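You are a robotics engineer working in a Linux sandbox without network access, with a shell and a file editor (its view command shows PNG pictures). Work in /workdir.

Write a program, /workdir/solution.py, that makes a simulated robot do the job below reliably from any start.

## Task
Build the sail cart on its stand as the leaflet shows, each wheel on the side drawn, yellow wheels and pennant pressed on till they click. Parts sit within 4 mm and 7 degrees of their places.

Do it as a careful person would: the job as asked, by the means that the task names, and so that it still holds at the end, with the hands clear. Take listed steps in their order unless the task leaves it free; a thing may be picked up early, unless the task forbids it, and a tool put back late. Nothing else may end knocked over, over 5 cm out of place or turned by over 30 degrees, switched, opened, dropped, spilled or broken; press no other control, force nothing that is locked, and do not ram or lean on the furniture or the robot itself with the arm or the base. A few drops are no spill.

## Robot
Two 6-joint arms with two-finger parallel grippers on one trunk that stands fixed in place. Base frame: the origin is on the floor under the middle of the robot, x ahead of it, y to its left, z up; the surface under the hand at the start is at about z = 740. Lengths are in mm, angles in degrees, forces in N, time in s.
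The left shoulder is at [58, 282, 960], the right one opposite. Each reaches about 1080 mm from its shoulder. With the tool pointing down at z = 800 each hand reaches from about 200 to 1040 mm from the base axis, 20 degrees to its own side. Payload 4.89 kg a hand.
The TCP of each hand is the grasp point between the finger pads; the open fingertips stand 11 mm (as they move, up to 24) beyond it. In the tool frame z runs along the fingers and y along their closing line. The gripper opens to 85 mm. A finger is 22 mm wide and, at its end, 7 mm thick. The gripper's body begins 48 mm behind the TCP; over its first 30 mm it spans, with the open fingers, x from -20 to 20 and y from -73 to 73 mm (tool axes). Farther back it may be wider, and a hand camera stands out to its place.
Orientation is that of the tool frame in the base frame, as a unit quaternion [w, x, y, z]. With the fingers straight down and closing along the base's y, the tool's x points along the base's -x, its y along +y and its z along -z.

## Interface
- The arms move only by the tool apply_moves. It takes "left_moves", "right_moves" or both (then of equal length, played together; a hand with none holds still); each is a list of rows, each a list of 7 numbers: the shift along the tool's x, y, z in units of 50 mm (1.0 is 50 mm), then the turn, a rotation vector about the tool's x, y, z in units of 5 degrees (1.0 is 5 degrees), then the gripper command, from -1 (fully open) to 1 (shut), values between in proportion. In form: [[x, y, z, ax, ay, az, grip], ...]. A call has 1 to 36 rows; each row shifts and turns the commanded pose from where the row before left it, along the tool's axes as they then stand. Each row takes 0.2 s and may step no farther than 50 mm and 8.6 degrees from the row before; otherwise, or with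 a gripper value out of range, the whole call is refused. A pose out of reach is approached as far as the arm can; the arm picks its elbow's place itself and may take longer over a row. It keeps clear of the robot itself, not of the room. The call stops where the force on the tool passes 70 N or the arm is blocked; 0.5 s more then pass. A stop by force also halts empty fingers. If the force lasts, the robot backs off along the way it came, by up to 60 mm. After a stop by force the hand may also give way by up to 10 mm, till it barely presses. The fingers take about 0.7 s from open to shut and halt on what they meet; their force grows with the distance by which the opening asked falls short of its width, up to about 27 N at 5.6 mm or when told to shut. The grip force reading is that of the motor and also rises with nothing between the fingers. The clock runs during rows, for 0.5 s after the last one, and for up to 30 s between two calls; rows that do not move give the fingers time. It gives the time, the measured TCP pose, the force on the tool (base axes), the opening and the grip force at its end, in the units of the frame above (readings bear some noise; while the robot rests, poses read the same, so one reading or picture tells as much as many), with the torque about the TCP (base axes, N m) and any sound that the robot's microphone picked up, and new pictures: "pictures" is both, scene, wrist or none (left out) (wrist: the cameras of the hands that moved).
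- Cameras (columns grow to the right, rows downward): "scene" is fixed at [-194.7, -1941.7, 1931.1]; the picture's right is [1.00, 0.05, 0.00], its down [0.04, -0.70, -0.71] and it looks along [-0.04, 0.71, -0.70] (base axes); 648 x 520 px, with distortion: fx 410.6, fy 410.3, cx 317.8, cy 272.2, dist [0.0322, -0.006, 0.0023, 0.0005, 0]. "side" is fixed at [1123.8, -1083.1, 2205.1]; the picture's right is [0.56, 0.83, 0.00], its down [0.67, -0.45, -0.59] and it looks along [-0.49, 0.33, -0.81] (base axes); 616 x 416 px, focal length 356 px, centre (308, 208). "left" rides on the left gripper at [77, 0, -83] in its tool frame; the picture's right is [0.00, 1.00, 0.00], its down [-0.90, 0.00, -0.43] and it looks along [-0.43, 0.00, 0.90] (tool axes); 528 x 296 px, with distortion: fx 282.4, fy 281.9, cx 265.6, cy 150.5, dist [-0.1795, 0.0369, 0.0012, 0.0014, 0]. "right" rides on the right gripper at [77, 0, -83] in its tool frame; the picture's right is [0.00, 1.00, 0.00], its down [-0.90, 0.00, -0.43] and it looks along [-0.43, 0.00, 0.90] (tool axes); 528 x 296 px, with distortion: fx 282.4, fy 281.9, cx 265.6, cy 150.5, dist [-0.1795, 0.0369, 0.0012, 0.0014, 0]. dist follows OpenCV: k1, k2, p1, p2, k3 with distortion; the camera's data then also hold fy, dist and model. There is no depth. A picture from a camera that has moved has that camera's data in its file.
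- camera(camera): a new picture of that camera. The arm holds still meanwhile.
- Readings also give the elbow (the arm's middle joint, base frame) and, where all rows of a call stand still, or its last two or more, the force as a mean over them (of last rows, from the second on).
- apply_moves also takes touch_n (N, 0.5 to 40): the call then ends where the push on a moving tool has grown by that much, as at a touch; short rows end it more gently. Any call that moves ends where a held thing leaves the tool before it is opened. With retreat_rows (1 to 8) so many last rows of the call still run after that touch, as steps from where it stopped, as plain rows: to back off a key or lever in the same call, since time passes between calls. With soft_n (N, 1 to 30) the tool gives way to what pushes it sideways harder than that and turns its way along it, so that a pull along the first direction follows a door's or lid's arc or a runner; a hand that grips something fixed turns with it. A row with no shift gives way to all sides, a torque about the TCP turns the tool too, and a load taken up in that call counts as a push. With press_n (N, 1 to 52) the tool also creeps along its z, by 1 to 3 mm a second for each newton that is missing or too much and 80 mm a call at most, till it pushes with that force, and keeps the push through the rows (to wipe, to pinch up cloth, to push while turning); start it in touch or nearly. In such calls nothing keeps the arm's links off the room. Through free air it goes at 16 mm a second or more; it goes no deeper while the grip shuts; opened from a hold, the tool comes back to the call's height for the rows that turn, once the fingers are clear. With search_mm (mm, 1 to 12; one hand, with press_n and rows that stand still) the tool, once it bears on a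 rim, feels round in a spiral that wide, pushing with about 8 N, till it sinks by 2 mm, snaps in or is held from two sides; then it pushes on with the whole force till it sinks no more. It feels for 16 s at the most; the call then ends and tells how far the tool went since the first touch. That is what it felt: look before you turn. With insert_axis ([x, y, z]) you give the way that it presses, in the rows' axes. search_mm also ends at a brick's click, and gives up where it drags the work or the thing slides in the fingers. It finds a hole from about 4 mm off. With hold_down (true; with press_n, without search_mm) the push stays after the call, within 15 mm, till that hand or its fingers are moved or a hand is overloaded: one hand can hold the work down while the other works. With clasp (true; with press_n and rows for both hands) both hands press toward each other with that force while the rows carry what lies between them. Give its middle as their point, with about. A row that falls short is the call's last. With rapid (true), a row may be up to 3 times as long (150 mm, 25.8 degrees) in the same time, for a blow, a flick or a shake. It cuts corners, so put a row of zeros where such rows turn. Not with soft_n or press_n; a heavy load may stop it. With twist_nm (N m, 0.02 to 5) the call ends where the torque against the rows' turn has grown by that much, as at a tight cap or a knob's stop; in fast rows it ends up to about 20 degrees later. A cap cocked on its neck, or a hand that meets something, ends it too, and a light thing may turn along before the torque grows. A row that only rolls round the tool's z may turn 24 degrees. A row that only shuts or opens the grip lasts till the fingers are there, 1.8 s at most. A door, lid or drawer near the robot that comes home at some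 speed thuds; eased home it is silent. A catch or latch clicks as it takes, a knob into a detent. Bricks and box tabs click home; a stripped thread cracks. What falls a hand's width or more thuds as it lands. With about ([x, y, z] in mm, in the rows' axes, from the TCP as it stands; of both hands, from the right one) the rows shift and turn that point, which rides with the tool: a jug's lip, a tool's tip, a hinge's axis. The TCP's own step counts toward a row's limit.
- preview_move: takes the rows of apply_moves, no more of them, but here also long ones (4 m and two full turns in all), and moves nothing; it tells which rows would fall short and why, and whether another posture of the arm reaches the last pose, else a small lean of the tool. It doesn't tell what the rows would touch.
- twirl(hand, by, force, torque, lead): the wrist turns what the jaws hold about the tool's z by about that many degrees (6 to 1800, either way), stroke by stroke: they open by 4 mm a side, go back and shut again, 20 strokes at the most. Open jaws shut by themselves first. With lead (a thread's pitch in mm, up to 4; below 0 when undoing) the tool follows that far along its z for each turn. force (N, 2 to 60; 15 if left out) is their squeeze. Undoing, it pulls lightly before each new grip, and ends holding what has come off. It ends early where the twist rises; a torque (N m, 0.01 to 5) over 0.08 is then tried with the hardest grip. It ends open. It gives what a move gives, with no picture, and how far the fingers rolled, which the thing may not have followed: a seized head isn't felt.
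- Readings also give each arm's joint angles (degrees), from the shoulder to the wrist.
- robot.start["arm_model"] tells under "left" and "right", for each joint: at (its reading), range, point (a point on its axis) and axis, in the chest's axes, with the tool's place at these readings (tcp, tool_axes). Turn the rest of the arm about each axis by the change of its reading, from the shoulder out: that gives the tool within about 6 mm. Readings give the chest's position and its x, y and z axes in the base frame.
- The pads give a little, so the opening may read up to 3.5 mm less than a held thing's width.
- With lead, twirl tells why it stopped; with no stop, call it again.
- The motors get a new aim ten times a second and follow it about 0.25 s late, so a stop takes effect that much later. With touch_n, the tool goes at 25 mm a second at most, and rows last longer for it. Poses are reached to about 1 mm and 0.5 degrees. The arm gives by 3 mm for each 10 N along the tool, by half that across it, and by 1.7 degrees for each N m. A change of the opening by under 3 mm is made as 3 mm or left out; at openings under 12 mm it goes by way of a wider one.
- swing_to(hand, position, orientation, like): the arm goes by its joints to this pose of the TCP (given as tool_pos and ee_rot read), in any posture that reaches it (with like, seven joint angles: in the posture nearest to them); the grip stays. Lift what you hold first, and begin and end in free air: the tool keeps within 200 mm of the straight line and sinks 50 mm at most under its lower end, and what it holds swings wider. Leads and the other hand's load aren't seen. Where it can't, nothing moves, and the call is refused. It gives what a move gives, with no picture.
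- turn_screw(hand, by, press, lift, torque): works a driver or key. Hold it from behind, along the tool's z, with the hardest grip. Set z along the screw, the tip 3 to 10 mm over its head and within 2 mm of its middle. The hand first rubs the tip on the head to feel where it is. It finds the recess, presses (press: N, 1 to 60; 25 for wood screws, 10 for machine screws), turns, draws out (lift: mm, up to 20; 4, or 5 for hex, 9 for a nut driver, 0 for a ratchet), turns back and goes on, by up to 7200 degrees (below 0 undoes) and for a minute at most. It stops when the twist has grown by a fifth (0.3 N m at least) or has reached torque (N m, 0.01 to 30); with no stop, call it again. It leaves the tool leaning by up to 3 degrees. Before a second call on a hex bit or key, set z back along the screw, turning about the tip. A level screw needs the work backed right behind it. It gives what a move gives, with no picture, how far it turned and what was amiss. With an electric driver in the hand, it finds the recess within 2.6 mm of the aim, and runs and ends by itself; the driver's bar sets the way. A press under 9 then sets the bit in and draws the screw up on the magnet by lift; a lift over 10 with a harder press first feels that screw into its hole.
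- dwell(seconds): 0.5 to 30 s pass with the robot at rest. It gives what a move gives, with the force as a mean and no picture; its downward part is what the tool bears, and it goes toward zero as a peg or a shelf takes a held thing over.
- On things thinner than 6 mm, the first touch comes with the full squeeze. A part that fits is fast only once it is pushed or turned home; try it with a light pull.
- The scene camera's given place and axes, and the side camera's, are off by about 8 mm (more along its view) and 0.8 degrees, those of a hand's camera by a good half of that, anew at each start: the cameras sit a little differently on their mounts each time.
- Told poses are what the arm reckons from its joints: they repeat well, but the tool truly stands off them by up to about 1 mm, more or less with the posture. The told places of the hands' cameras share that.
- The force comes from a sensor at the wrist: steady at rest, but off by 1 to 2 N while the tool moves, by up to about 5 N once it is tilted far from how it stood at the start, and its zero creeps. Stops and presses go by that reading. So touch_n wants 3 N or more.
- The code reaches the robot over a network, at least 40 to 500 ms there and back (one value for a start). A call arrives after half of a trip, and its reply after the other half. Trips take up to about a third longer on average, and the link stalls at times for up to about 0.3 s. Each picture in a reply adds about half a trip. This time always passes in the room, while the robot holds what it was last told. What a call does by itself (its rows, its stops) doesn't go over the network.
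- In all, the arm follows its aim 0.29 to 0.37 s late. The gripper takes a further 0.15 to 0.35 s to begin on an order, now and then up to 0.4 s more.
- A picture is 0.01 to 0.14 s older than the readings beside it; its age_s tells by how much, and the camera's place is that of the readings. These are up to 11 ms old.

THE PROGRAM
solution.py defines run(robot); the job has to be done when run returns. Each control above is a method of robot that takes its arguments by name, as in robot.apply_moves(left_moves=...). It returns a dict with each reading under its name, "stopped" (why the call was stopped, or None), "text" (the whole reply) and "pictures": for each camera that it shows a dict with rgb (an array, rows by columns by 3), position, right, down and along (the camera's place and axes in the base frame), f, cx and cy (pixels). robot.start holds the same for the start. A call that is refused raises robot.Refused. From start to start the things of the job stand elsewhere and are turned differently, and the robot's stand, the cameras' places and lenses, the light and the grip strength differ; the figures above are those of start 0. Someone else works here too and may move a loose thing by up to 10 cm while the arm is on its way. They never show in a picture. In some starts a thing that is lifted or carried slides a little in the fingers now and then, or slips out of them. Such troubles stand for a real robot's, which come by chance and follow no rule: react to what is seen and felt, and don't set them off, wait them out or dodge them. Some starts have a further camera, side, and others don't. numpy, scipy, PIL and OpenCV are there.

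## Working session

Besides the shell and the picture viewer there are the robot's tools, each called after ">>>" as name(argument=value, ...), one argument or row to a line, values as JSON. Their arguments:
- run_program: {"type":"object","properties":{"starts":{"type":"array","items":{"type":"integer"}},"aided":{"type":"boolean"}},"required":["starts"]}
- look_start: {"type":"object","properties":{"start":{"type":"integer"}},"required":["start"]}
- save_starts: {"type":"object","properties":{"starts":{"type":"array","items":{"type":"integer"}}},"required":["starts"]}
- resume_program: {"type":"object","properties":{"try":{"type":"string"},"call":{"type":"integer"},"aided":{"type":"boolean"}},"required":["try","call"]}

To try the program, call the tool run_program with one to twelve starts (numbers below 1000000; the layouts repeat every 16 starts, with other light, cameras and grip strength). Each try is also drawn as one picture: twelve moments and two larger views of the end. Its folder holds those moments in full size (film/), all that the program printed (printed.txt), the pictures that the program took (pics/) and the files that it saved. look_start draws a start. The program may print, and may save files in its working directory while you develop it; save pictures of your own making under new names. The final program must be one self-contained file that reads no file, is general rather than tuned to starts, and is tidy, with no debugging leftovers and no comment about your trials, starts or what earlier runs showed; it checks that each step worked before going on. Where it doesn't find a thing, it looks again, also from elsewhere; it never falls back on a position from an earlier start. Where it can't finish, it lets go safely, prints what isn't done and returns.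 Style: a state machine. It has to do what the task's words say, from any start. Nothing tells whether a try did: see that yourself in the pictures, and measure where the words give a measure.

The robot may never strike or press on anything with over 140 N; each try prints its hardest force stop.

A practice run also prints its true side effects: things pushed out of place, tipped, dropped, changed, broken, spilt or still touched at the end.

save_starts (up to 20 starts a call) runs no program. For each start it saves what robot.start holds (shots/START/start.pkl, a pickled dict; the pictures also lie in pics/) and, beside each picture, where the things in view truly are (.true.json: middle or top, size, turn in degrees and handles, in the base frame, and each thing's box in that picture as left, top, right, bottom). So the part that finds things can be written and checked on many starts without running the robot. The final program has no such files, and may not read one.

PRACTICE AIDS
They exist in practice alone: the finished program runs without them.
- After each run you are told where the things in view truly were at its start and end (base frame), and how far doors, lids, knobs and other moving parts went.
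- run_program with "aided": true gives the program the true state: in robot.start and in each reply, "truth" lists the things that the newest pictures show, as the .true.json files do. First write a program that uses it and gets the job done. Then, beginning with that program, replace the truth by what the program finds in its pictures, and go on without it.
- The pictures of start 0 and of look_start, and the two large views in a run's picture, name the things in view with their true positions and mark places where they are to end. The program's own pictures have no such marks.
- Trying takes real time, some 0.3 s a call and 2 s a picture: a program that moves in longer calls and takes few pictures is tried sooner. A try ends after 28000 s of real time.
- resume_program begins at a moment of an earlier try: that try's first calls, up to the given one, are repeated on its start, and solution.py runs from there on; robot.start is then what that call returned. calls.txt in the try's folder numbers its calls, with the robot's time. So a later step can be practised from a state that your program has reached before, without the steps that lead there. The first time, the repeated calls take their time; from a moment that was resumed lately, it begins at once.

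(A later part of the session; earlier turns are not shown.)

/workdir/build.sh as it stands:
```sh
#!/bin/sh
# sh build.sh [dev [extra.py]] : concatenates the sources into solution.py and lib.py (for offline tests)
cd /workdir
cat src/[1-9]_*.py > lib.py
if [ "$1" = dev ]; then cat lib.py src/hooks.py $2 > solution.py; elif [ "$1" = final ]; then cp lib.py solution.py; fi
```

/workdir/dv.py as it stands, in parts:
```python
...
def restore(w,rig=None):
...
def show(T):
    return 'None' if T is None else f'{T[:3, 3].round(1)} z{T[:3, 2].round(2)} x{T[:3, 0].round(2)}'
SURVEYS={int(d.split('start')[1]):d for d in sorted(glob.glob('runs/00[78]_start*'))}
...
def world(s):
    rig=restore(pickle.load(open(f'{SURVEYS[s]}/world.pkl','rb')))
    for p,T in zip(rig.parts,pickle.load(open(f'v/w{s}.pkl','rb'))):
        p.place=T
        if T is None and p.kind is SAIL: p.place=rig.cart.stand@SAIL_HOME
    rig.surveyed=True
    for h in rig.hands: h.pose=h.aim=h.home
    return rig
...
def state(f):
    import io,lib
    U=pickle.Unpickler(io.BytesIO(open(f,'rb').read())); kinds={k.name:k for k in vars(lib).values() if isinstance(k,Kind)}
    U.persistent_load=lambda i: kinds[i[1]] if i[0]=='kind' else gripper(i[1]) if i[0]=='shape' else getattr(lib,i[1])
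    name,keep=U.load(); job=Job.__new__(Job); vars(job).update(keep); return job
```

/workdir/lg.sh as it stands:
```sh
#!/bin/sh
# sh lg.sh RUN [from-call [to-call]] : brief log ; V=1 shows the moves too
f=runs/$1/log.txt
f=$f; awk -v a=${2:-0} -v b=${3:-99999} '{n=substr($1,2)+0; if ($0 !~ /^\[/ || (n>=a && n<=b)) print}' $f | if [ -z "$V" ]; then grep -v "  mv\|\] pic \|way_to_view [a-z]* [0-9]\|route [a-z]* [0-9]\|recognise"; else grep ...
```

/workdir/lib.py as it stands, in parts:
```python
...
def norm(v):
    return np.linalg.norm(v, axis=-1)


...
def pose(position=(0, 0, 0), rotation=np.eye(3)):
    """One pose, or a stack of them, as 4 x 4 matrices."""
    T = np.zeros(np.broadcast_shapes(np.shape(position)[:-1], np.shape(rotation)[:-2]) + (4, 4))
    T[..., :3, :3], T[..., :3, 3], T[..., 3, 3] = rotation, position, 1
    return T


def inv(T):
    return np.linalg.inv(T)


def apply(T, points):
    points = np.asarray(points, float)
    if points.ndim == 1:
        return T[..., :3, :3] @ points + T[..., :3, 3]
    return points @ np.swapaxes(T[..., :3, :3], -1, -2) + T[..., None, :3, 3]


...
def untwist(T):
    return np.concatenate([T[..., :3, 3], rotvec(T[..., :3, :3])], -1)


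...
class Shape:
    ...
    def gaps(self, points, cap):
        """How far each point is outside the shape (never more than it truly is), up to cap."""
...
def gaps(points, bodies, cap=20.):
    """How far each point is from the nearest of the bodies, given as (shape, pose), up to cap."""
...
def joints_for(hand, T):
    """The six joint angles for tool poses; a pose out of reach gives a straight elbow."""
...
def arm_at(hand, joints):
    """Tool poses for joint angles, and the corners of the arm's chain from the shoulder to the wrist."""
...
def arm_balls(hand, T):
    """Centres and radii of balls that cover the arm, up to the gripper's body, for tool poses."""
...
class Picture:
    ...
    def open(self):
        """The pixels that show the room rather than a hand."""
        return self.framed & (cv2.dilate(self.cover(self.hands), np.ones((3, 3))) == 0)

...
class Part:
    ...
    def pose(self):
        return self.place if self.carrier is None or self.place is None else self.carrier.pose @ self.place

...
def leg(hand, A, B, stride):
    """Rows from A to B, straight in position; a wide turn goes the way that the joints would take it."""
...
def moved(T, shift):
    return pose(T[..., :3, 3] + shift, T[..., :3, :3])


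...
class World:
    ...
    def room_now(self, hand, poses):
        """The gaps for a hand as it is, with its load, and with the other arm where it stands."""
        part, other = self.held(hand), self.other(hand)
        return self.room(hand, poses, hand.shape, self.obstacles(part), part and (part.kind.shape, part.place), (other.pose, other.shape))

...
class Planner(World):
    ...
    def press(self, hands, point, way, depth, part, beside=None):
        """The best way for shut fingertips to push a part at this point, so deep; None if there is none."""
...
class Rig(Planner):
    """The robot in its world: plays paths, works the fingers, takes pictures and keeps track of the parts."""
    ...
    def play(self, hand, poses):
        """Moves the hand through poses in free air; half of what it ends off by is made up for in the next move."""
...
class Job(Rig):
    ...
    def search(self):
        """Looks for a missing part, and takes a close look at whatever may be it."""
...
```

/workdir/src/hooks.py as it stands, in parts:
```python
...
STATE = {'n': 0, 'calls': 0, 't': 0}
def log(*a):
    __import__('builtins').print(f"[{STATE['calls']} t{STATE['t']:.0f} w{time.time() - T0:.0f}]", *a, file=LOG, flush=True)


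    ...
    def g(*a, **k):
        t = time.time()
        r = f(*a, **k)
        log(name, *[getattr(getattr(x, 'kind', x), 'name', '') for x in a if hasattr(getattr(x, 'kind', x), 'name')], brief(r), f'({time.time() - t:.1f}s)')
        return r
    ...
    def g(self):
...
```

View /workdir/runs/012_start0/film.png

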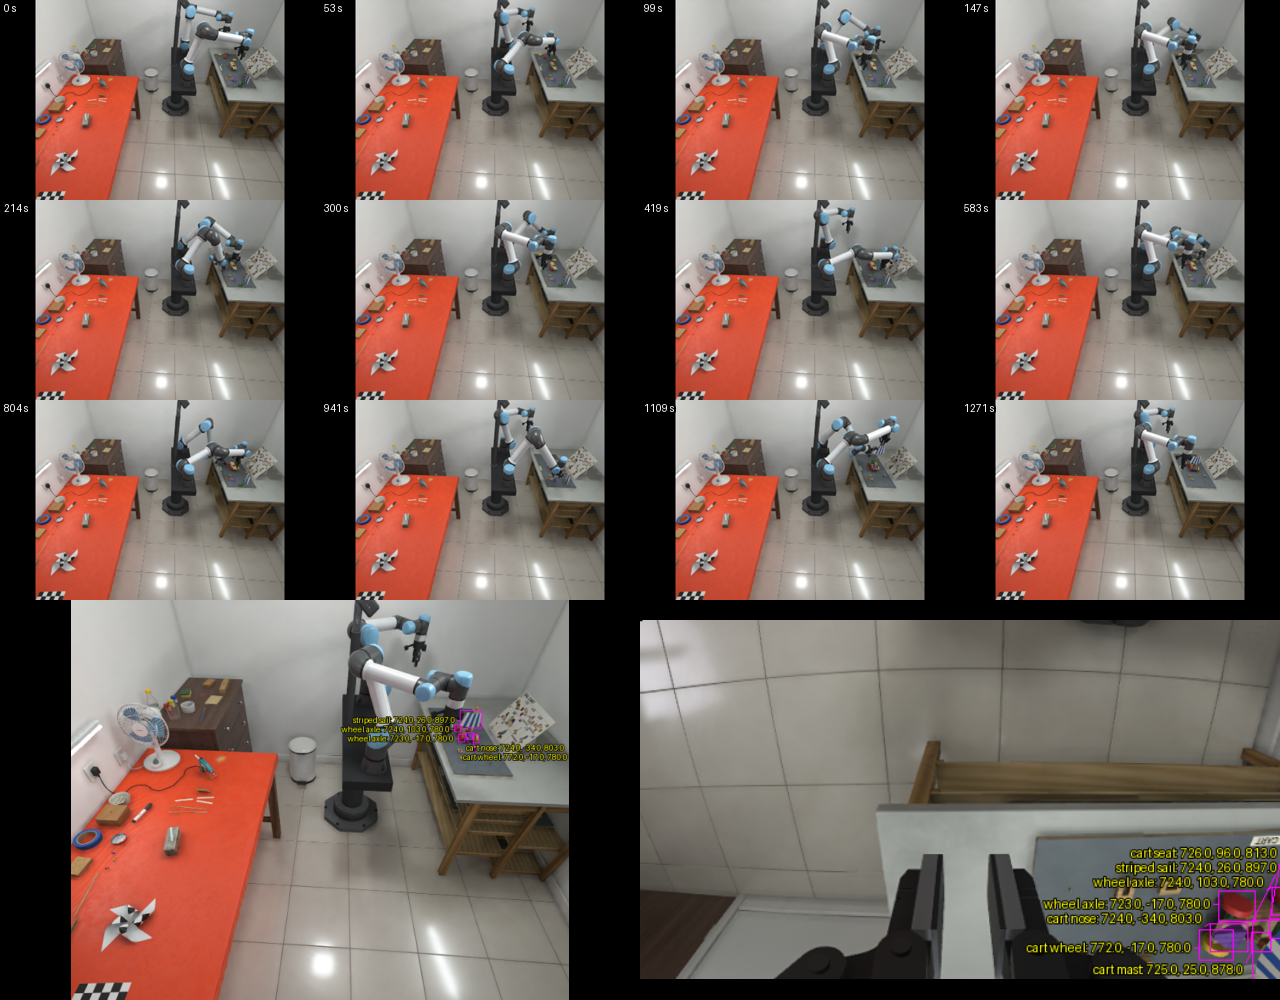

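```bash
cd /workdir; cat > sm.sh <<'E'
#!/bin/sh
# sh sm.sh RUN : one line per part attempt: states, troubles, sounds
awk '{n=substr($1,2)+0} /STATE/{s=$5; p=$NF; sub(/.*#/,"",p); if (s=="choose") printf "\n[%d]", n; else printf " %s", (p!=last? "#" p ":" : "") substr(s,1,4); if (s!="choose") last=p} /TROUBLE|BUG/{$1=$2=$3=$4=""; printf " <%d %s>", n, substr($0,5,60)} /TEXT/{ if ($0 ~ /heard/) {sub(/.*heard: /,""); printf " (%s)", substr($0,1,12)} else if ($0 ~ /short|blocked/) printf " (!%d)", n} END{print " w" $3}' runs/$1/log.txt
E
for s in 0 1 10 12 13; do echo == $s; sh sm.sh 012_start$s; done
```

```text
== 0
 #None:surv
[39] #0:insp plan pick carr hand carr alig carr alig inse rele chec
[95] #3:insp plan pick set_
[112] #1:insp plan pick carr hand carr alig inse rele chec
[159] #2:insp plan pick carr alig inse rele chec
[202] #3:insp plan pick carr alig inse rele chec
[245] #4:insp plan pick carr hand carr alig inse (snap) rele chec
[305] #5:insp plan pick carr hand carr alig inse (snap) rele chec
[364] #6:insp plan pick carr alig inse rele chec
[400] #7:insp plan pick carr alig inse rele chec
[435] #8:insp plan pick carr alig inse rele chec
[464] #9:insp plan pick carr alig inse rele chec
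[495] #10:insp plan pick carr hand carr alig inse (snap) rele chec
[551] fini ww1221]
== 1
 #None:surv
[40] #0:insp plan pick carr hand carr alig inse rele chec
[89] #1:insp plan pick carr hand carr hand carr alig inse rele chec
[145] #2:insp plan pick (!153) (!155) (!156) <158 the bead is not between the fingers> reco
[159] insp plan pick (!167) (!169) (!170) <172 the bead is not between the fingers> reco
[173] insp plan pick (!181) (!183) (!184) <186 the bead is not between the fingers> reco
[187] insp plan pick (!195) (!197) (!198) <200 the bead is not between the fingers> reco
[201] insp plan pick carr alig inse rele chec
[238] #3:insp plan pick (!247) (!249) (!250) <252 the bead is not between the fingers> reco
[253] insp plan pick carr alig inse <274 no free way for the right hand> reco carr hand carr hand carr hand carr hand carr hand carr <302 the bead left the fingers> reco
[302] sear
[311] insp plan pick carr alig inse rele chec
[348] #4:insp plan pick carr hand carr hand carr hand carr alig inse (snap) rele chec
[414] #5:insp plan pick carr hand carr hand carr alig inse (snap) rele chec
[482] #6:insp plan pick carr alig carr alig inse rele chec
[523] #7:insp plan pick carr alig inse rele chec
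[559] #8:insp plan pick carr alig inse rele chec
[595] #9:insp plan pick carr alig inse rele chec
[631] #10:insp plan pick carr hand carr hand carr hand carr alig inse (snap) rele chec
[692] fini ww1660]
== 10
 #None:surv
[41] #0:insp plan pick carr hand carr hand carr alig inse rele chec
[91] #1:insp plan pick carr hand carr alig inse rele chec
[142] #2:insp plan pick carr hand carr hand carr hand carr <171 the bead left the fingers> reco
[171] sear
[180] insp plan <184 no way to take the bead> reco
[184] insp plan <188 no way to take the bead> reco
[188] insp plan <192 no way to take the bead> reco
[192] insp plan <196 no way to take the bead> reco
[196] insp plan <200 no way to take the bead> w
== 12
 #None:surv
[39] #9:sear (!74) <74 stopped in row 6 (left hand): the arm was blocked; the comma> reco
[74] sear (!109) <109 stopped in row 6 (left hand): the arm was blocked; the comma> reco
[109] sear
[152] #0:insp plan pick carr hand carr alig inse rele chec
[198] #1:insp plan pick carr hand carr alig inse rele chec
[249] #2:insp plan pick carr hand carr alig inse rele chec
[300] #3:insp plan pick carr alig inse rele chec
[343] #4:insp plan pick carr hand carr alig inse (snap | harde) rele chec
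[403] #5:insp plan pick carr hand carr hand carr alig inse (snap | harde) rele chec
[465] #6:insp plan pick carr alig inse rele chec
[497] #7:insp plan pick carr alig inse rele chec
[533] #8:insp plan pick carr alig inse rele chec
[566] #9:insp plan pick carr alig inse rele chec
[601] #10:insp plan pick carr hand carr (!628) alig carr alig inse (snap | harde) rele chec
[665] fini ww1748]
== 13
 #None:surv
[40] #0:insp plan pick carr hand carr hand carr alig inse rele chec
[90] #4:insp plan pick set_ <103 the yellow wheel left the fingers> reco
[104] sear
[113] #1:insp plan pick carr hand carr alig inse rele chec
[163] #2:insp plan pick carr hand carr alig inse rele chec
[219] #3:insp plan pick carr hand carr alig inse rele chec
[275] insp plan pick carr alig inse rele chec
[320] sear
[329] insp plan pick carr alig carr alig carr alig carr alig carr alig carr alig inse rele chec
[409] sear
[419] insp plan pick insp
[431] sear (!545) (!561) (!563) (!565)
[585] sear
[638] insp
[642] sear
[707] insp
[711] sear (!840) (!859) (!861) (!863)
[879] insp plan <883 no way to take the bead> reco
[883] insp plan <887 no way to take the bead> w
```

```bash
cd /workdir && W=330 V=1 sh lg.sh 012_start1 145 159 | grep -v "pic \|relocate\|moved"; echo; W=260 V=1 sh lg.sh 012_start13 250 276 | grep -v "pic \|relocate"
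```

```text
[145] measure True [0.06 0.64 0.16 1.13 0.35 0. ] cart [-1.15 0.29 0.12 0.27 0.08 -0.07]
[145] short -0.2
[145] STATE choose axle#1
[145] STATE inspect bead#2
[146] mv r 17 [ 380.26 -480.26 1078.77] err [ 0.26 -0.26 -1.23] 0.2 F [-0.2 0.2 0.3] op 60.5
[147] mv l 10 [531.44 363.46 810.82] err [-0.62 -0.01 -0.2 ] 0.2 F [-1.5 1.7 -0.1] op 85.2
[149] mv l 18 [520.34 329.76 823.22] err [-0.24 0.07 0.35] 0.1 F [ 0.3 0.1 -0.1] op 85.2
[150] STATE plan bead#2
[150] plan_pick bead r (2, 7, 8.5) w14 z[ 0.9 0. -0.5] c2.8 lean59 (3.1s)
[150] STATE pick bead#2
[151] mv l 17 [ 379.14 479.46 1079.02] err [-0.86 -0.54 -0.98] 0.2 F [-0.2 0.4 -0.3] op 85.2
[152] mv r 1 [ 380.26 -480.26 1078.87] err [ 0.13 -0.13 -0.52] 0.1 F [-0.6 -0.3 0.9] op 28.5
[153] mv r 22 [440.16 198.34 842.77] err [ -13.39 -136.5 46.86] 16.8 F [ 0.4 0.4 -0.6] op 28.5
[153] TEXT right hand out of reach, approached as far as the arm can: row 17 (row 17: the arm would meet the other arm; short by 15.0 mm and 2.0 degrees)
[154] still_there bead True (0.0s)
[155] mv r 12 [440.66 198.14 842.97] err [ -35.19 -136.93 60.18] 17.0 F [ 0.2 0.2 -0.8] op 28.5
[155] TEXT right hand out of reach, approached as far as the arm can: row 1 (row 1: the arm would meet the other arm; short by 14.0 mm and 2.0 degrees)
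[156] mv r 35 {'touch_n': 8} [440.76 198.24 843.17] err [ -45.43 -136.93 66.47] 17.0 F [ 0.3 0.5 -0.6] op 28.5
[156] TEXT right hand out of reach, approached as far as the arm can: row 1 (row 1: the arm would meet the other arm; short by 4.0 mm and 0.0 degrees)
[157] mv r 1 [440.76 199.34 843.07] err [ -45.43 -135.83 66.37] 17.1 F [-0.3 0.1 -0.7] op 0.0
[158] mv r 1 [440.76 199.34 843.07] err [ -45.43 -135.83 66.37] 17.1 F [-0.3 0.2 -0.6] op 24.0
[158] TROUBLE the bead is not between the fingers
[158] STATE recover bead#2
[159] mv r 21 [401.16 83.64 944.57] err [ -39. -114.7 101.8] 16.9 F [-0.2 0.5 -0.4] op 24.0
[159] STATE choose bead#2
[159] STATE inspect bead#2

[251] mv l 16 [798.73 159.55 833.12] err [ 0. -0.24 -0.09] 0.1 F [-1.5 -2.7 3.6] op 85.3
[253] mv l 27 [806.53 171.15 812.22] err [-0.41 0.04 0.44] 0.3 F [ 0.2 -2.2 2.4] op 85.3
[254] moved [ 0.1 -0.26 -0.81] [-0. -0.81 0.04] [72, 73, 74]
[254] moved [0.24 0.14 0.33] [-0. 2.98 -0.35] [72, 73, 74]
[254] measure True [ 0.26 1.39 30.87 -4.47 -0.09 -0. ] cart [-0.39 0.55 0.43 -0.16 -0.16 -0.08] base [ 0.37 1.53 -1.5 1.58 -0.25 -0. ]
[254] STATE insert bead#3
[254] press axle l 75 w0 z[1. 0. 0.3] c0.6 lean16 (0.1s)
[255] mv l 21 [ 379.83 480.05 1080.32] err [-0.17 0.05 0.32] 0.4 F [-0.3 -0.3 1.5] op 85.3
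[256] mv l 1 [ 379.83 480.05 1080.32] err [-0.08 0.02 0.16] 0.1 F [ 0.5 -0.8 1.5] op 0.0
[257] mv l 14 [638.03 104.35 798.82] err [-1.24 -0.02 -0.89] 0.2 F [0.2 0. 1.1] op 0.0
[258] mv l 5 [651.33 104.95 800.22] err [-0.44 0.54 0.2 ] 0.2 F [-0.6 -0.4 0.3] op 0.0
[259] mv l 3 {'touch_n': 5} [654.23 104.85 800.02] err [-0.11 0.16 -0.17] 0.1 F [-0.3 0.1 0.3] op 0.0
[260] mv r 3 [802.57 104.95 803.23] err [-0.02 0.06 0.94] 0.2 F [-0.7 -1.4 -0.2] op 12.8
[261] mv r 2 [799.37 104.75 802.03] err [ 0.68 -0.1 -0.16] 0.1 F [-0.3 -0.4 0.5] op 12.8
[262] mv r 2 [797.27 104.95 802.53] err [-0.22 0.11 0.37] 0.1 F [-0.2 -0.9 0. ] op 12.8
[263] mv r 2 [796.57 104.95 802.13] err [ 0.28 0.11 -0. ] 0.1 F [-0.3 -0.3 -0.4] op 12.8
[264] mv r 2 [795.77 104.95 802.03] err [ 0.68 0.12 -0.07] 0.1 F [-0.5 -0.6 -0.4] op 12.8
[265] mv r 7 {'touch_n': 3.5} [787.87 104.45 801.93] err [-0.56 -0.42 0.04] 0.0 F [ 0. 0.6 -0.4] op 12.8
[265] short 16.3
[266] mv r 14 {'touch_n': 6} [782.07 104.45 801.93] err [10.21 -0.37 0.45] 0.3 F [ 1.2 -0.4 -0.3] op 12.8
[266] TEXT stopped in row 8 (right hand): the force on the tool changed by as much as was asked (hand on the other arm)
[266] short 10.4
[266] STATE release bead#3
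[267] mv r 1 [782.07 104.35 801.93] err [ 0. -0.1 0. ] 0.2 F [ 0.5 -0.7 -0.5] op 20.9
[268] mv r 6 [779.07 104.95 839.73] err [ 0.11 0.27 -0.07] 0.2 F [ 0.1 -0.3 -0.6] op 20.9
[269] mv l 3 [637.63 104.05 800.02] err [-1.02 -0.31 0.76] 0.8 F [ 0.4 -0.3 0.3] op 0.0
[269] STATE check bead#3
[271] mv l 14 [ 377.93 480.05 1079.12] err [-2.07 0.05 -0.88] 0.4 F [ 0.9 -0.5 0.3] op 0.0
[272] mv r 23 [765.27 69.65 848.13] err [-0.58 -0.11 0.48] 0.2 F [ 1. 1.1 -0.5] op 20.9
[273] moved [-5.5 3.04 -1.62] [0.02 4.77 0.24] [75, 76]
[273] moved [ 8.63 -0.66 0.59] [-0.02 -1.64 0.67] [75, 76]
[273] measure True [ 3.23 -7.67 15.01 8.06 1.18 -0. ] cart [ 0.21 -0.03 -0.12 -0.12 -0.04 -0.52] base [-2.65 2.11 -5.41 -3.18 -0.4 0. ]
[274] mv r 10 [746.67 106.25 851.83] err [-0.06 0.35 -0.37] 0.2 F [ 0.2 -0.8 -0.2] op 20.9
[275] moved [ 4.3 -2.6 1.5] [-0.04 -1.32 -0.56] [75, 76, 77]
[275] moved [-0.02 -0.09 -0.07] [-0.04 0.22 0.58] [75, 76, 77]
[275] measure True [-0.16 -4.16 11.02 6.3 -0.24 -0. ] cart [ 0.32 0.15 0.03 -0.14 -0.04 -0.51] base [-0.47 0.87 -1.23 -1.88 0.38 0. ]
[275] STATE choose bead#3
[275] STATE inspect bead#3
[276] mv r 28 [ 378.47 -479.15 1079.33] err [-1.53 0.85 -0.67] 0.2 F [ 0.4 0.2 -0.4] op 20.9
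 File "solution.py", line 2156, in g
 return f(self)
 File "solution.py", line 1806, in plan
 raise Trouble(f'no way to take the {part.kind.name}')
<run_path>.Trouble: no way to take the bead

During handling of the above exception, another exception occurred:

Traceback (most recent call last):
 File "solution.py", line 2195, in run
 job.run()
 ~~~~~~~^^
 File "solution.py", line 1607, in run
 state = state()
 File "solution.py", line 2161, in g
 raise SystemExit
SystemExit
```

```bash
cd /workdir && W=200 V=1 sh lg.sh 012_start10 147 171 | grep -v "pic \|File\|^ \|^$\|Trace\|System\|During\|run_path"; echo;  W=200 sh lg.sh 012_start1 257 302 | grep -v "STATE"
```

```text
[147] relocate bead 0.79 [839.5 383.6 751.4] z[-0. -0.02 1. ] x[1. 0.01 0. ] (0.3s)
[147] moved [-0.49 0.05 0.16] [-0. -0.22 -0. ] [46, 47]
[147] STATE plan bead#2
[147] plan_pick bead l (2, 2, 0) w14 z[ 0. 0. -1.] c0.6 lean1 (2.2s)
[147] STATE pick bead#2
[148] mv l 1 [842.71 346.94 819.68] err [-0.08 -0.21 0.15] 0.2 F [ 1.7 -0.6 0.4] op 28.5
[149] mv l 17 [839.21 382.34 821.18] err [ 0. 0.14 -0.13] 0.3 F [0.1 0.4 0.2] op 28.5
[150] still_there bead True (0.0s)
[150] relocate bead 0.83 [839.4 383.4 751.3] z[-0.01 -0.02 1. ] x[1. 0.02 0.01] (0.1s)
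[150] moved [-0.07 -0.16 -0.04] [-0.03 -0.4 -0.01] [48, 46, 47]
[151] mv l 3 [838.81 382.54 795.28] err [-0.15 -0.03 0.01] 0.4 F [-0.1 0.6 -0.3] op 28.5
[152] mv l 5 {'touch_n': 8} [839.41 382.84 783.08] err [ 0.32 0.05 -0.19] 0.3 F [0.1 0. 0.1] op 28.5
[153] mv l 1 [839.41 382.74 783.08] err [ 0.32 -0.05 -0.19] 0.3 F [ 0.2 0.1 -0.2] op 13.3
[154] mv l 4 [839.31 382.74 803.48] err [ 0.22 -0.05 0.21] 0.3 F [ 0. 0.6 -0.2] op 13.3
[154] STATE carry bead#2
[154] plan_carry bead ('l (2, 2, 0) w14 z[ 0. -0. -1.] c0.0 lean1', 'r (2, 7, 8.5) w14 z[1. 0. 0.] c0.5 lean15') (1.9s)
[155] mv l 19 [826.21 13.74 813.28] err [ 0.53 0.04 -0.55] 0.2 F [-1. 1.3 0.5] op 13.3
[155] STATE hand_over bead#2
[156] mv r 1 [ 380.09 -479.44 1081.32] err [-0.16 0.13 0.71] 0.1 F [ 0.8 -0.3 0.3] op 85.0
[158] mv r 17 [802.29 -42.54 850.82] err [-0.96 -0.72 -1.15] 0.1 F [-2. -1. 0.2] op 85.0
[159] relocate bead 0.70 [825.9 -9.2 791.8] z[-0.02 0.74 0.67] x[ 0.81 -0.38 0.45] (0.3s)
[159] moved [ 0.12 -0.47 -0.3 ] [ 0.39 -1.74 0.01] [49, 50]
[159] plan_carry bead ('l (2, 2, 0) w14 z[-0. 0. -1.] c0.0 lean47', 'r (2, 7, 8.5) w14 z[1. 0. 0.] c0.5 lean15') (2.2s)
[159] STATE carry bead#2
[160] mv r 17 [ 379.79 -478.34 1081.12] err [-0.21 1.66 1.12] 0.2 F [ 1.6 -0.5 0.1] op 85.0
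[160] plan_carry bead ('l (2, 2, 0) w14 z[-0. 0. -1.] c0.0 lean47', 'r (2, 7, 8.5) w14 z[1. 0. 0.] c0.5 lean15') (1.7s)
[161] mv l 18 [831.31 13.84 813.08] err [0.15 0.65 0.06] 0.1 F [-1.1 0.4 0.5] op 13.3
[161] STATE hand_over bead#2
[163] mv r 17 [798.29 -31.44 855.72] err [-0.63 -0.32 -0.79] 0.2 F [-1.4 -1.1 0.6] op 85.0
[164] relocate bead 0.76 [824. -9.3 793.1] z[0.22 0.71 0.67] x[ 0.3 0.6 -0.74] (0.3s)
[164] moved [ 1.33 -0. 0.01] [0.31 2.45 0.01] [51, 52]
[164] plan_carry bead ('l (2, 2, 0) w14 z[ 0. 0. -1.] c0.0 lean47', 'r (1, 7, 8.5) w14 z[-1. 0. -0.] c0.5 lean15') (1.7s)
[164] STATE carry bead#2
[165] mv r 17 [ 380.59 -479.74 1080.32] err [0.59 0.26 0.32] 0.3 F [ 1. 0.4 -0.1] op 85.0
[165] plan_carry bead ('l (2, 2, 0) w14 z[ 0. 0. -1.] c0.0 lean47', 'r (1, 7, 8.5) w14 z[-1. 0. -0.] c0.5 lean15') (1.7s)
[166] mv l 20 [829.61 312.84 813.38] err [ 0.17 -0.34 -0.21] 0.2 F [-1.2 0.6 0.5] op 13.3
[166] STATE hand_over bead#2
[168] mv r 22 [809.49 250.06 850.22] err [ 1.12 -0.91 0.84] 0.3 F [-2.1 -0.7 0.9] op 85.0
[169] relocate bead 0.70 [823.4 290.1 792.6] z[0.23 0.7 0.68] x[-0.95 0.31 -0. ] (0.3s)
[169] moved [-0.54 1.07 0.15] [-0.45 -0.55 0. ] [53, 54]
[169] plan_carry bead ('l (2, 2, 0) w14 z[ 0. -0. -1.] c0.0 lean47', 'r (2, 7, 8.5) w14 z[1. 0. 0.] c0.5 lean15') (1.7s)
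[169] STATE carry bead#2
[170] mv r 22 [ 381.09 -480.74 1078.72] err [ 1.09 -0.74 -1.28] 0.4 F [0.9 0. 0.2] op 85.0
[170] plan_carry bead ('l (2, 2, 0) w14 z[ 0. -0. -1.] c0.0 lean47', 'r (2, 7, 8.5) w14 z[1. 0. 0.] c0.5 lean15') (1.8s)
[171] mv l 36 [829.91 136.04 838.58] err [-0.08 91.77 0.1 ] 87.3 F [-1.1 1.2 0.4] op 0.0
[171] TROUBLE the bead left the fingers
[171] STATE recover bead#2
[171] STATE choose bead#2
[171] STATE search bead#2

[258] relocate bead 0.77 [460.4 316.5 751.3] z[ 0. -0.01 1. ] x[ 1. 0.08 -0. ] (0.3s)
[258] moved [ 0.42 -0.5 0.16] [-0.13 -0.03 -0. ] [69, 70]
[258] plan_pick bead l (2, 7, 8.5) w14 z[-0.9 0. -0.5] c3.2 lean60 (3.4s)
[261] still_there bead True (0.0s)
[261] relocate bead 0.75 [460.4 316.5 751.3] z[ 0. -0.01 1. ] x[ 0.99 0.13 -0. ] (0.3s)
[261] moved [-0.01 0.02 -0.02] [-0.14 0.13 0. ] [71, 69, 70]
[265] plan_carry bead ('l (2, 7, 8.5) w14 z[-0.7 -0.4 -0.5] c2.0 lean41', None) (0.0s)
[272] relocate axle 0.60 [571.1 156.2 780. ] z[1. 0. 0.02] x[ 0. -1. -0.02] (0.7s)
[272] moved [-0.83 0.36 -0.31] [-0.01 -0.07 0.32] [72, 73, 74]
[272] relocate bead 0.80 [685.4 154.4 784.6] z[ 1. -0.04 0.06] x[-0.06 -0.02 1. ] (0.4s)
[272] moved [-1.11 0.2 -2.45] [0.17 2.86 0.27] [72, 73, 74]
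[272] measure True [ 1.37 -1.59 32.15 2. 2.24 -0. ] cart [-0.58 0.04 -0.03 0.08 0.11 -0.08] base [-0.27 1.05 -0.41 1.42 0.22 -0. ]
[272] press axle r 45 w0 z[0.7 0. 0.7] c0.7 lean47 (0.0s)
[273] route right None (0.6s)
[273] route right None (0.6s)
[274] route right None (0.6s)
[274] route right None (0.6s)
[274] TROUBLE no free way for the right hand
[274] plan_carry bead ('l (2, 7, 8.5) w14 z[-0.7 -0.4 -0.5] c0.0 lean41', 'r (1, 7, 8.5) w14 z[1. 0. 0.3] c0.6 lean13') (1.8s)
[280] relocate bead 0.72 [669.9 304.8 794.3] z[0.93 0.1 0.36] x[-0.16 0.98 0.14] (0.2s)
[280] moved [0.18 0.44 0.03] [-0.08 -1.02 -0.14] [75, 76]
[280] plan_carry bead ('l (2, 7, 8.5) w14 z[-0.7 -0.4 -0.5] c0.0 lean47', 'r (1, 7, 8.5) w14 z[1. 0. 0.3] c0.6 lean13') (1.8s)
[281] plan_carry bead ('l (2, 7, 8.5) w14 z[-0.7 -0.4 -0.5] c0.0 lean47', 'r (1, 7, 8.5) w14 z[1. 0. 0.3] c0.6 lean13') (1.9s)
[285] relocate bead 0.76 [681.3 243.9 794.5] z[-0.94 0.25 0.24] x[0.3 0.24 0.92] (0.3s)
[285] moved [-0.47 -0.28 0.27] [0.18 1.58 0.29] [77, 78]
[285] plan_carry bead ('l (2, 7, 8.5) w14 z[-0.7 -0.4 -0.6] c0.0 lean47', 'r (1, 7, 8.5) w14 z[1. 0. 0.3] c0.6 lean13') (1.9s)
[286] plan_carry bead ('l (2, 7, 8.5) w14 z[-0.7 -0.4 -0.6] c0.0 lean47', 'r (1, 7, 8.5) w14 z[1. 0. 0.3] c0.6 lean13') (2.1s)
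[290] relocate bead 0.70 [669.5 304.6 793.8] z[0.92 0.12 0.37] x[-0.18 0.98 0.13] (0.2s)
[290] moved [ 0.56 0.32 -0.03] [-0.14 -0.69 -0.22] [79, 80]
[290] plan_carry bead ('l (2, 7, 8.5) w14 z[-0.7 -0.4 -0.5] c0.0 lean47', 'r (1, 7, 8.5) w14 z[1. 0. 0.3] c0.6 lean13') (1.8s)
[291] plan_carry bead ('l (2, 7, 8.5) w14 z[-0.7 -0.4 -0.5] c0.0 lean47', 'r (1, 7, 8.5) w14 z[1. 0. 0.3] c0.6 lean13') (1.8s)
[295] relocate bead 0.77 [681.4 243.4 795.2] z[-0.93 0.25 0.25] x[0.31 0.23 0.92] (0.3s)
[295] moved [-0.51 -0.46 -0.04] [0.18 1.09 0.28] [81, 82]
[295] plan_carry bead ('l (2, 7, 8.5) w14 z[-0.7 -0.4 -0.6] c0.0 lean47', 'r (1, 7, 8.5) w14 z[1. 0. 0.3] c0.6 lean13') (1.8s)
[296] plan_carry bead ('l (2, 7, 8.5) w14 z[-0.7 -0.4 -0.6] c0.0 lean47', 'r (1, 7, 8.5) w14 z[1. 0. 0.3] c0.6 lean13') (2.0s)
[300] relocate bead 0.69 [669.8 304. 794.1] z[0.92 0.13 0.38] x[-0.19 0.97 0.13] (0.3s)
[300] moved [0.48 0.38 0.03] [-0.25 -0.48 -0.38] [83, 84]
[300] plan_carry bead ('l (2, 7, 8.5) w14 z[-0.7 -0.4 -0.6] c0.0 lean47', 'r (1, 7, 8.5) w14 z[1. 0. 0.3] c0.6 lean13') (1.8s)
[301] plan_carry bead ('l (2, 7, 8.5) w14 z[-0.7 -0.4 -0.6] c0.0 lean47', 'r (1, 7, 8.5) w14 z[1. 0. 0.3] c0.6 lean13') (1.9s)
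[302] TROUBLE the bead left the fingers
```

```bash
cd /workdir && cat > t12.py <<'E'
from dv import *
j=state('runs/012_start1/s0272_insert.pkl')
for h in j.hands: print(h.name,show(h.pose),joints_for(h.name,h.pose),h.opening)
ax=j.parts[1]; way=ax.pose[:3,2]; h=j.right
c=j.press([h],ax.pose[:3,3],way,0,ax,(j.left.pose,j.left.shape)); G=moved(c.tool,-14*way); print(show(G),joints_for('right',G))
h.opening=0; h.aim=h.pose=h.home
print(j.room_now(h,np.stack([h.aim,G])))
L=leg(h,h.aim,G,45); print(j.room_now(h,L)); print(joints_for('right',L)[::3])
print(arm_at('left',joints_for('left',j.left.pose))[1]); print(arm_at('right',joints_for('right',G))[1])
# events where the controller refused
import re
for d in sorted(glob.glob('runs/01[12]_*')):
    last={}
    for l in open(d+'/log.txt'):
        if 'would meet' in l and 'row 1:' not in l: print(d,l[:12],l[l.index('TEXT'):][5:16],l[l.index('(row'):].strip())
E
python3 t12.py; ls runs/012_start1 | head -5; tail -2 runs/012_start1/calls.txt
```

```text
left [710.  149.7 792.1] z[-0.48  0.44 -0.76] x[ 0.88  0.24 -0.42] [  17.16   65.25   39.67   67.02  106.21 -149.41] 12.8
right [643.5 130.3 847.1] z[ 0.23  0.55 -0.8 ] x[ 0.7  -0.67 -0.25] [ 26.91  43.62  90.99 164.11  67.49 -98.87] 85.2
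[532.1 156.3 788.3] z[ 0.73 -0.   -0.69] x[-0.69  0.   -0.73] [ 50.84  51.44  94.68 179.77 124.23  40.45]
[6. 6.]
[ 6.    6.    6.    6.    6.    6.    6.    6.    6.    6.    6.    6.    4.26 -2.4  -0.82  6.  ]
[[-25.65 -26.92 122.62  97.65  92.28 -26.3 ]
 [  1.41 -18.31 127.67 115.3  100.43  -1.09]
 [ 22.34  -2.24 126.62 133.13 109.03  18.27]
 [ 36.42  15.94 120.45 149.79 116.7   30.75]
 [ 45.41  33.9  109.96 165.58 122.25  37.52]
 [ 50.84  51.44  94.68 179.77 124.23  40.45]]
[[  20.45  291.97  960.  ]
 [ 389.24  178.06 1137.9 ]
 [ 428.78  306.09 1137.9 ]
 [ 790.68  194.31 1036.91]
 [ 751.14   66.28 1036.91]
 [ 826.52   42.99  975.47]]
[[ -43.9  -335.37  960.  ]
 [ 165.99  -77.7  1224.91]
 [ 269.88 -162.32 1224.91]
 [ 407.9     7.11  899.47]
 [ 304.     91.74  899.47]
 [ 356.57  156.28  954.88]]
runs/011_start12 [188 t535 w5 left hand o (row 25: the arm would meet the robot's body; short by 9.0 mm and 3.0 degrees)
runs/012_start1 [153 t371 w3 right hand  (row 17: the arm would meet the other arm; short by 15.0 mm and 2.0 degrees)
runs/012_start1 [167 t406 w3 right hand  (row 18: the arm would meet the other arm; short by 29.0 mm and 4.0 degrees)
runs/012_start1 [170 t409 w3 right hand  (row 2: the arm would meet the other arm; short by 4.0 mm and 0.0 degrees)
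runs/012_start1 [181 t440 w3 right hand  (row 17: the arm would meet the other arm; short by 12.0 mm and 1.0 degrees)
runs/012_start1 [195 t473 w4 right hand  (row 17: the arm would meet the other arm; short by 14.0 mm and 1.0 degrees)
runs/012_start1 [247 t596 w5 right hand  (row 16: the arm would meet the other arm; short by 21.0 mm and 2.0 degrees)
runs/012_start12 [628 t1782 w right hand  (row 3: the arm would meet the other arm; short by 44.0 mm and 4.0 degrees) | hardest press of base, trunk or arm so far: 71 N | stops so far: 2
runs/012_start13 [545 t1553 w left hand o (row 4: the arm would meet the robot's body; short by 12.0 mm and 3.0 degrees)
runs/012_start13 [840 t2478 w left hand o (row 4: the arm would meet the robot's body; short by 8.0 mm and 2.0 degrees)
calls.txt
film
film.png
log.txt
p000.pkl
692 1675.9 s camera
693 1681.2 s apply_moves
```

```bash
cd /workdir && cat > t12.py <<'E'
from dv import *
def near(d,call):
    for f in sorted(glob.glob(f'runs/{d}/p*.pkl')):
        x=pickle.load(open(f,'rb'))
        if x['call']>call: return restore(x['world']),x['call']
for d,c in [('012_start1',153),('012_start1',167),('012_start1',247),('012_start12',628),('012_start13',545),('012_start13',840),('011_start12',188)]:
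    r,cc=near(d,c); A,ra=arm_balls('left',r.left.pose); B,rb=arm_balls('right',r.right.pose)
    D=norm(A[:,None]-B)-ra[:,None]-rb; i,k=np.unravel_index(D.argmin(),D.shape)
    print(d,c,cc,'gap',D.min().round(),i,k,A[i].round(),B[k].round(),'L',joints_for('left',r.left.pose).round(),'R',joints_for('right',r.right.pose).round())
E
python3 t12.py; W=300 V=1 sh lg.sh 012_start12 70 75 | grep -v "recog"; W=300 V=1 sh lg.sh 012_start12 626 630 | grep -v "recog";  W=300 V=1 sh lg.sh 012_start13 544 546 | grep " mv\|TEXT"; W=300 V=1 sh lg.sh 012_start13 560 566 | grep " mv\|TEXT"
```

```text
012_start1 153 154 gap 59.0 0 30 [  89.  276. 1073.] [ 240.  245. 1015.] L [-35. -28. 120.  93.  90. -35.] R [ 62.  47.  89. 153. 138.  51.]
012_start1 167 168 gap 65.0 0 26 [  88.  276. 1073.] [224. 215. 987.] L [-35. -27. 120.  92.  90. -35.] R [ 64.  54.  72. 124. 141.  76.]
012_start1 247 248 gap 43.0 0 30 [  89.  277. 1073.] [ 205.  200. 1021.] L [-35. -27. 120.  92.  90. -35.] R [ 63.  42.  99. 162. 137.  47.]
012_start12 628 632 gap 113.0 34 22 [ 666.  -26. 1108.] [539.  88. 992.] L [ 29.  39.  57.  91. 104. -61.] R [ 48.  58.  62. 147. 124. -32.]
012_start13 545 546 gap 357.0 5 3 [ 254.  183. 1159.] [  42. -243. 1187.] L [  25.   54.   65.  109.  146. -125.] R [-35. -27. 119.  92.  90. -35.]
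012_start13 840 841 gap 357.0 5 3 [ 255.  183. 1159.] [  42. -243. 1187.] L [  25.   54.   65.  108.  147. -124.] R [-35. -27. 120.  92.  90. -35.]
011_start12 188 189 gap 79.0 30 16 [ 516. -306.  985.] [ 588. -400. 1111.] L [  47.   63.   48.   87.  148. -130.] R [  2.  56.  60.  85.  53. 124.]
[70] mv l 28 [885.11 473.55 938.61] err [0.59 1.3 0.38] 0.3 F [-1.1 0.3 -0.6] op 85.3
[71] pic 33 left
[72] mv l 8 [698.71 574.25 917.01] err [-0.01 0.31 0.33] 0.3 F [-0.9 0. -0.7] op 85.3
[73] pic 34 left
[74] mv l 6 [549.31 607.35 935.31] err [14.99 -4.39 -2.92] 2.2 F [-0.2 -0.3 -0.4] op 85.3
[74] TEXT the left forearm leant on something, up to 25 N | stops so far: 1 | stopped in row 6 (left hand): the arm was blocked; the commanded pose is now the measured one
[74] TROUBLE stopped in row 6 (left hand): the arm was blocked; the commanded pose is now the measured one
[74] STATE recover sail#9
[74] STATE choose sail#9
[74] STATE search sail#9
[75] mv l 28 [ 379.61 480.95 1079.71] err [-0.39 0.95 -0.29] 0.1 F [ 0.2 -0.2 -0.2] op 85.3
[75] TEXT the left forearm leant on something, up to 10 N | stops so far: 1
[626] mv r 1 [708.99 310.15 808.35] err [0.91 0.09 0.17] 0.3 F [-1.2 0. -1.7] op 29.2
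[626] TEXT hardest press of base, trunk or arm so far: 71 N | stops so far: 2
[627] mv r 6 [680.99 309.75 834.35] err [ 0.72 -0.38 0.28] 0.3 F [-0.8 -0.5 -1.4] op 29.2
[627] TEXT hardest press of base, trunk or arm so far: 71 N | stops so far: 2
[627] STATE carry pennant#10
[627] route right None (0.1s)
[628] mv r 22 [651.29 230.95 858.65] err [ 271.29 710.95 -221.35] 81.2 F [-1.1 0.4 -1.6] op 29.2
[628] TEXT right hand out of reach, approached as far as the arm can: row 3 (row 3: the arm would meet the other arm; short by 44.0 mm and 4.0 degrees) | hardest press of base, trunk or arm so far: 71 N | stops so far: 2
[628] plan_carry pennant ('l (2, 8, 5.5) w2 z[-0.3 0. -1. ] c0.4 lean15', None) (0.0s)
[629] mv l 36 [ 668.71 2.95 1021.81] err [-0.74 0.02 0.87] 0.6 F [ 0.3 0.1 -0.5] op 2.1
[629] TEXT hardest press of base, trunk or arm so far: 71 N | stops so far: 2
[630] mv l 3 [ 669.01 2.85 1001.51] err [-0.44 -0.08 0.65] 0.1 F [-0.1 -0.6 0.2] op 2.1
[630] TEXT hardest press of base, trunk or arm so far: 71 N | stops so far: 2
[630] STATE align pennant#10
[545] mv l 9 [778.33 163.35 864.82] err [ -8.52 -104.04 11.56] 22.9 F [0.6 0.5 0.4] op 85.3
[545] TEXT left hand out of reach, approached as far as the arm can: row 4 (row 4: the arm would meet the robot's body; short by 12.0 mm and 3.0 degrees)
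[561] mv r 6 [580.87 71.05 862.43] err [-151.05 0.26 -0.83] 0.5 F [-0.4 -3.7 -3.1] op 85.3
[561] TEXT right hand out of reach, approached as far as the arm can: row 1 (row 1: the arm would meet the robot's body; short by 17.0 mm and 0.0 degrees)
[563] mv r 9 [580.57 70.95 862.53] err [-151.36 230.16 -0.73] 0.3 F [-0.8 -3.3 -3. ] op 85.3
[563] TEXT right hand out of reach, approached as far as the arm can: row 1 (row 1: the arm would meet the robot's body; short by 39.0 mm and 0.0 degrees)
[565] mv r 8 [580.57 70.95 862.53] err [ 28.64 230.17 -0.73] 0.3 F [-0.9 -3.3 -3.1] op 85.3
[565] TEXT right hand out of reach, approached as far as the arm can: row 1 (row 1: the arm would meet the robot's body; short by 39.0 mm and 0.0 degrees)
```

```bash
cd /workdir && cat > t12.py <<'E'
from dv import *
def near(d,call):
    for f in sorted(glob.glob(f'runs/{d}/p*.pkl')):
        x=pickle.load(open(f,'rb'))
        if x['call']>call: return restore(x['world']),x['call']
def selfgap(h,T):
    A,ra=arm_balls(h.name,T); g=gaps(A[:26],[(h.shape,T)],150)-ra[:26]
    ch=arm_at(h.name,joints_for(h.name,T))[1]
    D=norm(A[:22,None]-A[26:])-ra[:22,None]-ra[26:]
    return g.min().round(),g.argmin(),D[:19].min().round(),np.unravel_index(D[:19].argmin(),D[:19].shape)
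for d,c,hn in [('012_start13',545,0),('012_start13',840,0),('011_start12',188,0),('012_start13',561,1),('012_start13',859,1)]:
    r,cc=near(d,c); h=r.hands[hn]
    print(d,c,cc,show(h.pose),joints_for(h.name,h.pose).round(),selfgap(h,h.pose))
for d in ['012_start0','012_start1','012_start12','012_start13','012_start10']:
    out=[]
    for f in sorted(glob.glob(f'runs/{d}/p*.pkl')):
        r=restore(pickle.load(open(f,'rb'))['world'])
        for h in r.hands: out.append((*selfgap(h,h.pose)[::2],tuple(joints_for(h.name,h.pose)[2:].round().astype(int).tolist())))
    print(d,[tuple(map(str,o)) for o in sorted(set(out))[:4]]); print('  ',[tuple(map(str,o)) for o in sorted(set(out),key=lambda o:o[1])[:3]])
j=state('runs/012_start12/s0074_recover.pkl'); A,ra=arm_balls('left',j.left.pose)
L=apply(inv(j.cart.stand),A); print(joints_for('left',j.left.pose)); print(np.c_[L,ra,L[:,0]-ra][10:26:2])
j=state('runs/012_start12/s0109_recover.pkl'); A,ra=arm_balls('left',j.left.pose)
L=apply(inv(j.cart.stand),A); print(np.c_[L,ra,L[:,0]-ra][10:26:2])
E
python3 t12.py
```

```text
012_start13 545 546 [778.3 163.3 864.8] z[ 0.26  0.8  -0.54] x[0.82 0.12 0.56] [  25.   54.   65.  109.  146. -125.] (np.float64(14.0), np.int64(25), np.float64(72.0), (np.int64(18), np.int64(0)))
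012_start13 840 841 [777.1 166.9 864.8] z[ 0.25  0.81 -0.54] x[0.81 0.13 0.57] [  25.   54.   65.  108.  147. -124.] (np.float64(15.0), np.int64(25), np.float64(71.0), (np.int64(18), np.int64(0)))
011_start12 188 189 [ 644.9 -109.9  855.2] z[ 0.48  0.73 -0.49] x[ 0.87 -0.35  0.34] [  47.   63.   48.   87.  148. -130.] (np.float64(13.0), np.int64(25), np.float64(71.0), (np.int64(18), np.int64(0)))
012_start13 561 562 [580.9  71.1 862.4] z[ 0.52 -0.67 -0.53] x[0.8  0.17 0.57] [  49.   50.   72.  105.  146. -117.] (np.float64(17.0), np.int64(24), np.float64(71.0), (np.int64(18), np.int64(0)))
012_start13 859 860 [584.9  70.9 864. ] z[ 0.52 -0.67 -0.53] x[0.8  0.17 0.57] [  48.   50.   72.  106.  146. -118.] (np.float64(17.0), np.int64(25), np.float64(71.0), (np.int64(18), np.int64(0)))
012_start0 [('8.0', '80.0', '(72, 162, 155, 140)'), ('13.0', '71.0', '(44, 84, 61, 139)'), ('13.0', '71.0', '(44, 107, 60, -50)'), ('13.0', '71.0', '(45, 99, 99, -48)')]
   [('19.0', '35.0', '(118, 229, 37, 24)'), ('24.0', '42.0', '(114, 222, 49, -101)'), ('18.0', '46.0', '(129, 219, 49, 25)')]
012_start1 [('10.0', '71.0', '(105, 106, 130, -51)'), ('13.0', '71.0', '(29, 85, 53, 128)'), ('13.0', '71.0', '(30, 85, 53, 128)'), ('13.0', '71.0', '(57, 90, 67, -129)')]
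   [('24.0', '29.0', '(137, 236, 30, 11)'), ('15.0', '46.0', '(121, 217, 42, -57)'), ('18.0', '53.0', '(130, 211, 41, 26)')]
012_start12 [('13.0', '33.0', '(117, 238, 60, 40)'), ('13.0', '54.0', '(122, 209, 40, 136)'), ('13.0', '67.0', '(106, 212, 100, 46)'), ('13.0', '69.0', '(116, 198, 60, 130)')]
   [('24.0', '27.0', '(116, 243, 47, -103)'), ('13.0', '33.0', '(117, 238, 60, 40)'), ('20.0', '49.0', '(114, 216, 52, -22)')]
012_start13 [('-5.0', '73.0', '(115, 126, 137, -50)'), ('0.0', '71.0', '(61, 74, 141, -69)'), ('0.0', '71.0', '(61, 74, 142, -69)'), ('9.0', '76.0', '(54, 141, 155, 151)')]
   [('19.0', '35.0', '(119, 229, 37, 23)'), ('20.0', '41.0', '(127, 239, 82, 22)'), ('14.0', '42.0', '(110, 222, 46, 54)')]
012_start10 [('13.0', '71.0', '(35, 88, 69, -41)'), ('13.0', '71.0', '(35, 95, 59, -129)'), ('13.0', '71.0', '(39, 83, 33, -138)'), ('13.0', '71.0', '(39, 83, 34, -138)')]
   [('21.0', '38.0', '(128, 239, 75, 19)'), ('19.0', '39.0', '(115, 224, 38, 24)'), ('18.0', '67.0', '(90, 198, 49, -26)')]
[-42.46   3.54 125.73 144.37  76.12 134.73]
[[-392.97 -595.09  585.19   62.   -454.97]
 [-413.42 -572.67  560.38   48.   -461.42]
 [-454.33 -527.82  510.76   48.   -502.33]
 [-495.23 -482.98  461.13   48.   -543.23]
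 [-536.14 -438.14  411.51   48.   -584.14]
 [-577.05 -393.29  361.89   48.   -625.05]
 [-607.4  -379.9   337.08   47.   -654.4 ]
 [-534.8  -313.68  337.08   47.   -581.8 ]]
[[-395.17 -592.37  584.96   62.   -457.17]
 [-415.38 -569.92  559.98   48.   -463.38]
 [-455.8  -525.01  510.01   48.   -503.8 ]
 [-496.21 -480.1   460.05   48.   -544.21]
 [-536.62 -435.19  410.08   48.   -584.62]
 [-577.04 -390.28  360.12   48.   -625.04]
 [-607.21 -376.79  335.14   47.   -654.21]
 [-534.16 -311.05  335.14   47.   -581.16]]
```

View /workdir/start0/pics/000_side.png

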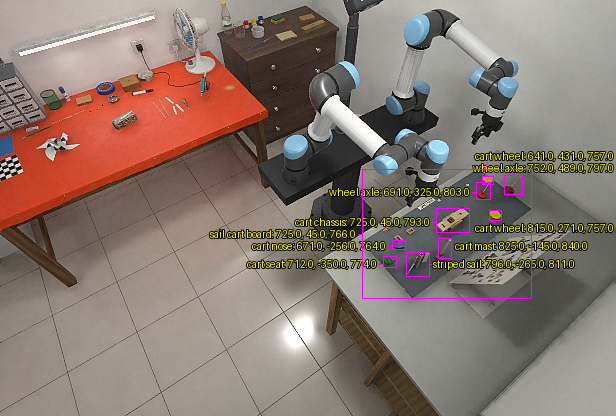

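```bash
cd /workdir && cat > x_prev.py <<'E'
def run(robot):
    import re
    rig = Rig(robot)
    def quat(T):
        q = Rotation.from_matrix(T[:3, :3]).as_quat(); return [q[3], *q[:3]]
    def go(hand, J):
        A = joints_for(hand.name, hand.aim); n = int(np.abs(J - A).max() / 4) + 1
        rig.play(hand, arm_at(hand.name, np.linspace(A, J, n * 2 + 1)[1:])[0])
    def preview(hand, poses):
        steps = untwist(inv(np.array([hand.aim, *poses[:-1]])) @ np.array(poses)) / (50, 50, 50, 5, 5, 5)
        r = robot.preview_move(**{hand.name + '_moves': [[*s, -1] for s in steps.tolist()]})
        m = re.search(r'row (\d+): the arm ([a-z \']*)', r['text'])
        return (int(m[1]) - 1, m[2], r['text']) if m else (None, '', r['text'])
    try:
        L, R = rig.hands
        go(R, np.array([-35, -27, 120, 93, 90, -35.]))
        first = True
        for pitch in (90, 60, 30, 0, 60, 120, 150, 180, 210, 240):
            line_ = []
            go(L, np.array([0, 0, 75, pitch, 90, 0.]))
            for roll in range(-160, 161, 40):
                for sign in (1, -1):
                    J = np.array([[0, 0, 75, pitch, 90, roll * k / 8] for k in range(1, 9)] + [[0, 0, 75, pitch, 90 + sign * s, roll] for s in [10, 20, 30, *range(35, 80, 3)]], float)
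                    i, why, text = preview(L, arm_at('left', J)[0])
                    if first: log(text); first = False
                    line_.append(f'{roll}:{"-" if i is None else int(J[i, 4])}{"" if "body" in why or not why else why[:9]}')
            log('pitch', pitch, *line_[::2], '|', *[s.split(':')[1] for s in line_[1::2]])
        rng = np.random.default_rng(0)
        for JL in ([-35, -27, 120, 93, 90, -35.], [20, 45, 60, 100, 100, 0]):
            go(L, np.array([0, 0, 75, 90, 90, 0.])); go(L, np.array(JL, float))
            go(R, np.array([0, -10, 110, 100, 90, 0.]))
            for k in range(40):
                JR = rng.uniform([35, 10, 50, 60, 60, -100], [75, 55, 110, 190, 135, 100])
                J = np.linspace([0, -10, 110, 100, 90, 0.], JR, 36)[1:]
                P = arm_at('right', J)[0]
                i, why, text = preview(R, P)
                pickle.dump((JL, J, i, why), open(f'e{JL[0]}_{k}.pkl', 'wb'))
            go(R, np.array([-35, -27, 120, 93, 90, -35.]))
    except Exception:
        log(traceback.format_exc())
E
sh build.sh dev x_prev.py; python3 - <<'E'
from dv import *
print([tuple(world(s).cart.stand[:2,3].round().tolist()) for s in SURVEYS])
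for J in ([0,0,75,p,s,0] for p in (0,90,240) for s in (15,90,165)): print(arm_at('left',np.array(J,float))[0][:3,3],end='')
E
```

```text
[(724.0, 45.0), (725.0, 95.0), (775.0, 45.0), (625.0, 95.0), (775.0, 145.0), (675.0, 46.0), (725.0, 44.0), (575.0, 45.0), (675.0, 96.0), (725.0, 45.0), (675.0, -5.0), (725.0, 94.0)]
[ 404.02   52.25 1373.65][ 230.77  286.   1327.23][ 404.02  519.75 1373.65][ 551.45   52.25 1451.84][ 597.87  286.   1278.58][ 551.45  519.75 1451.84][ 358.26   52.25 1572.84][ 404.68  286.   1746.09][ 358.26  519.75 1572.84]
```

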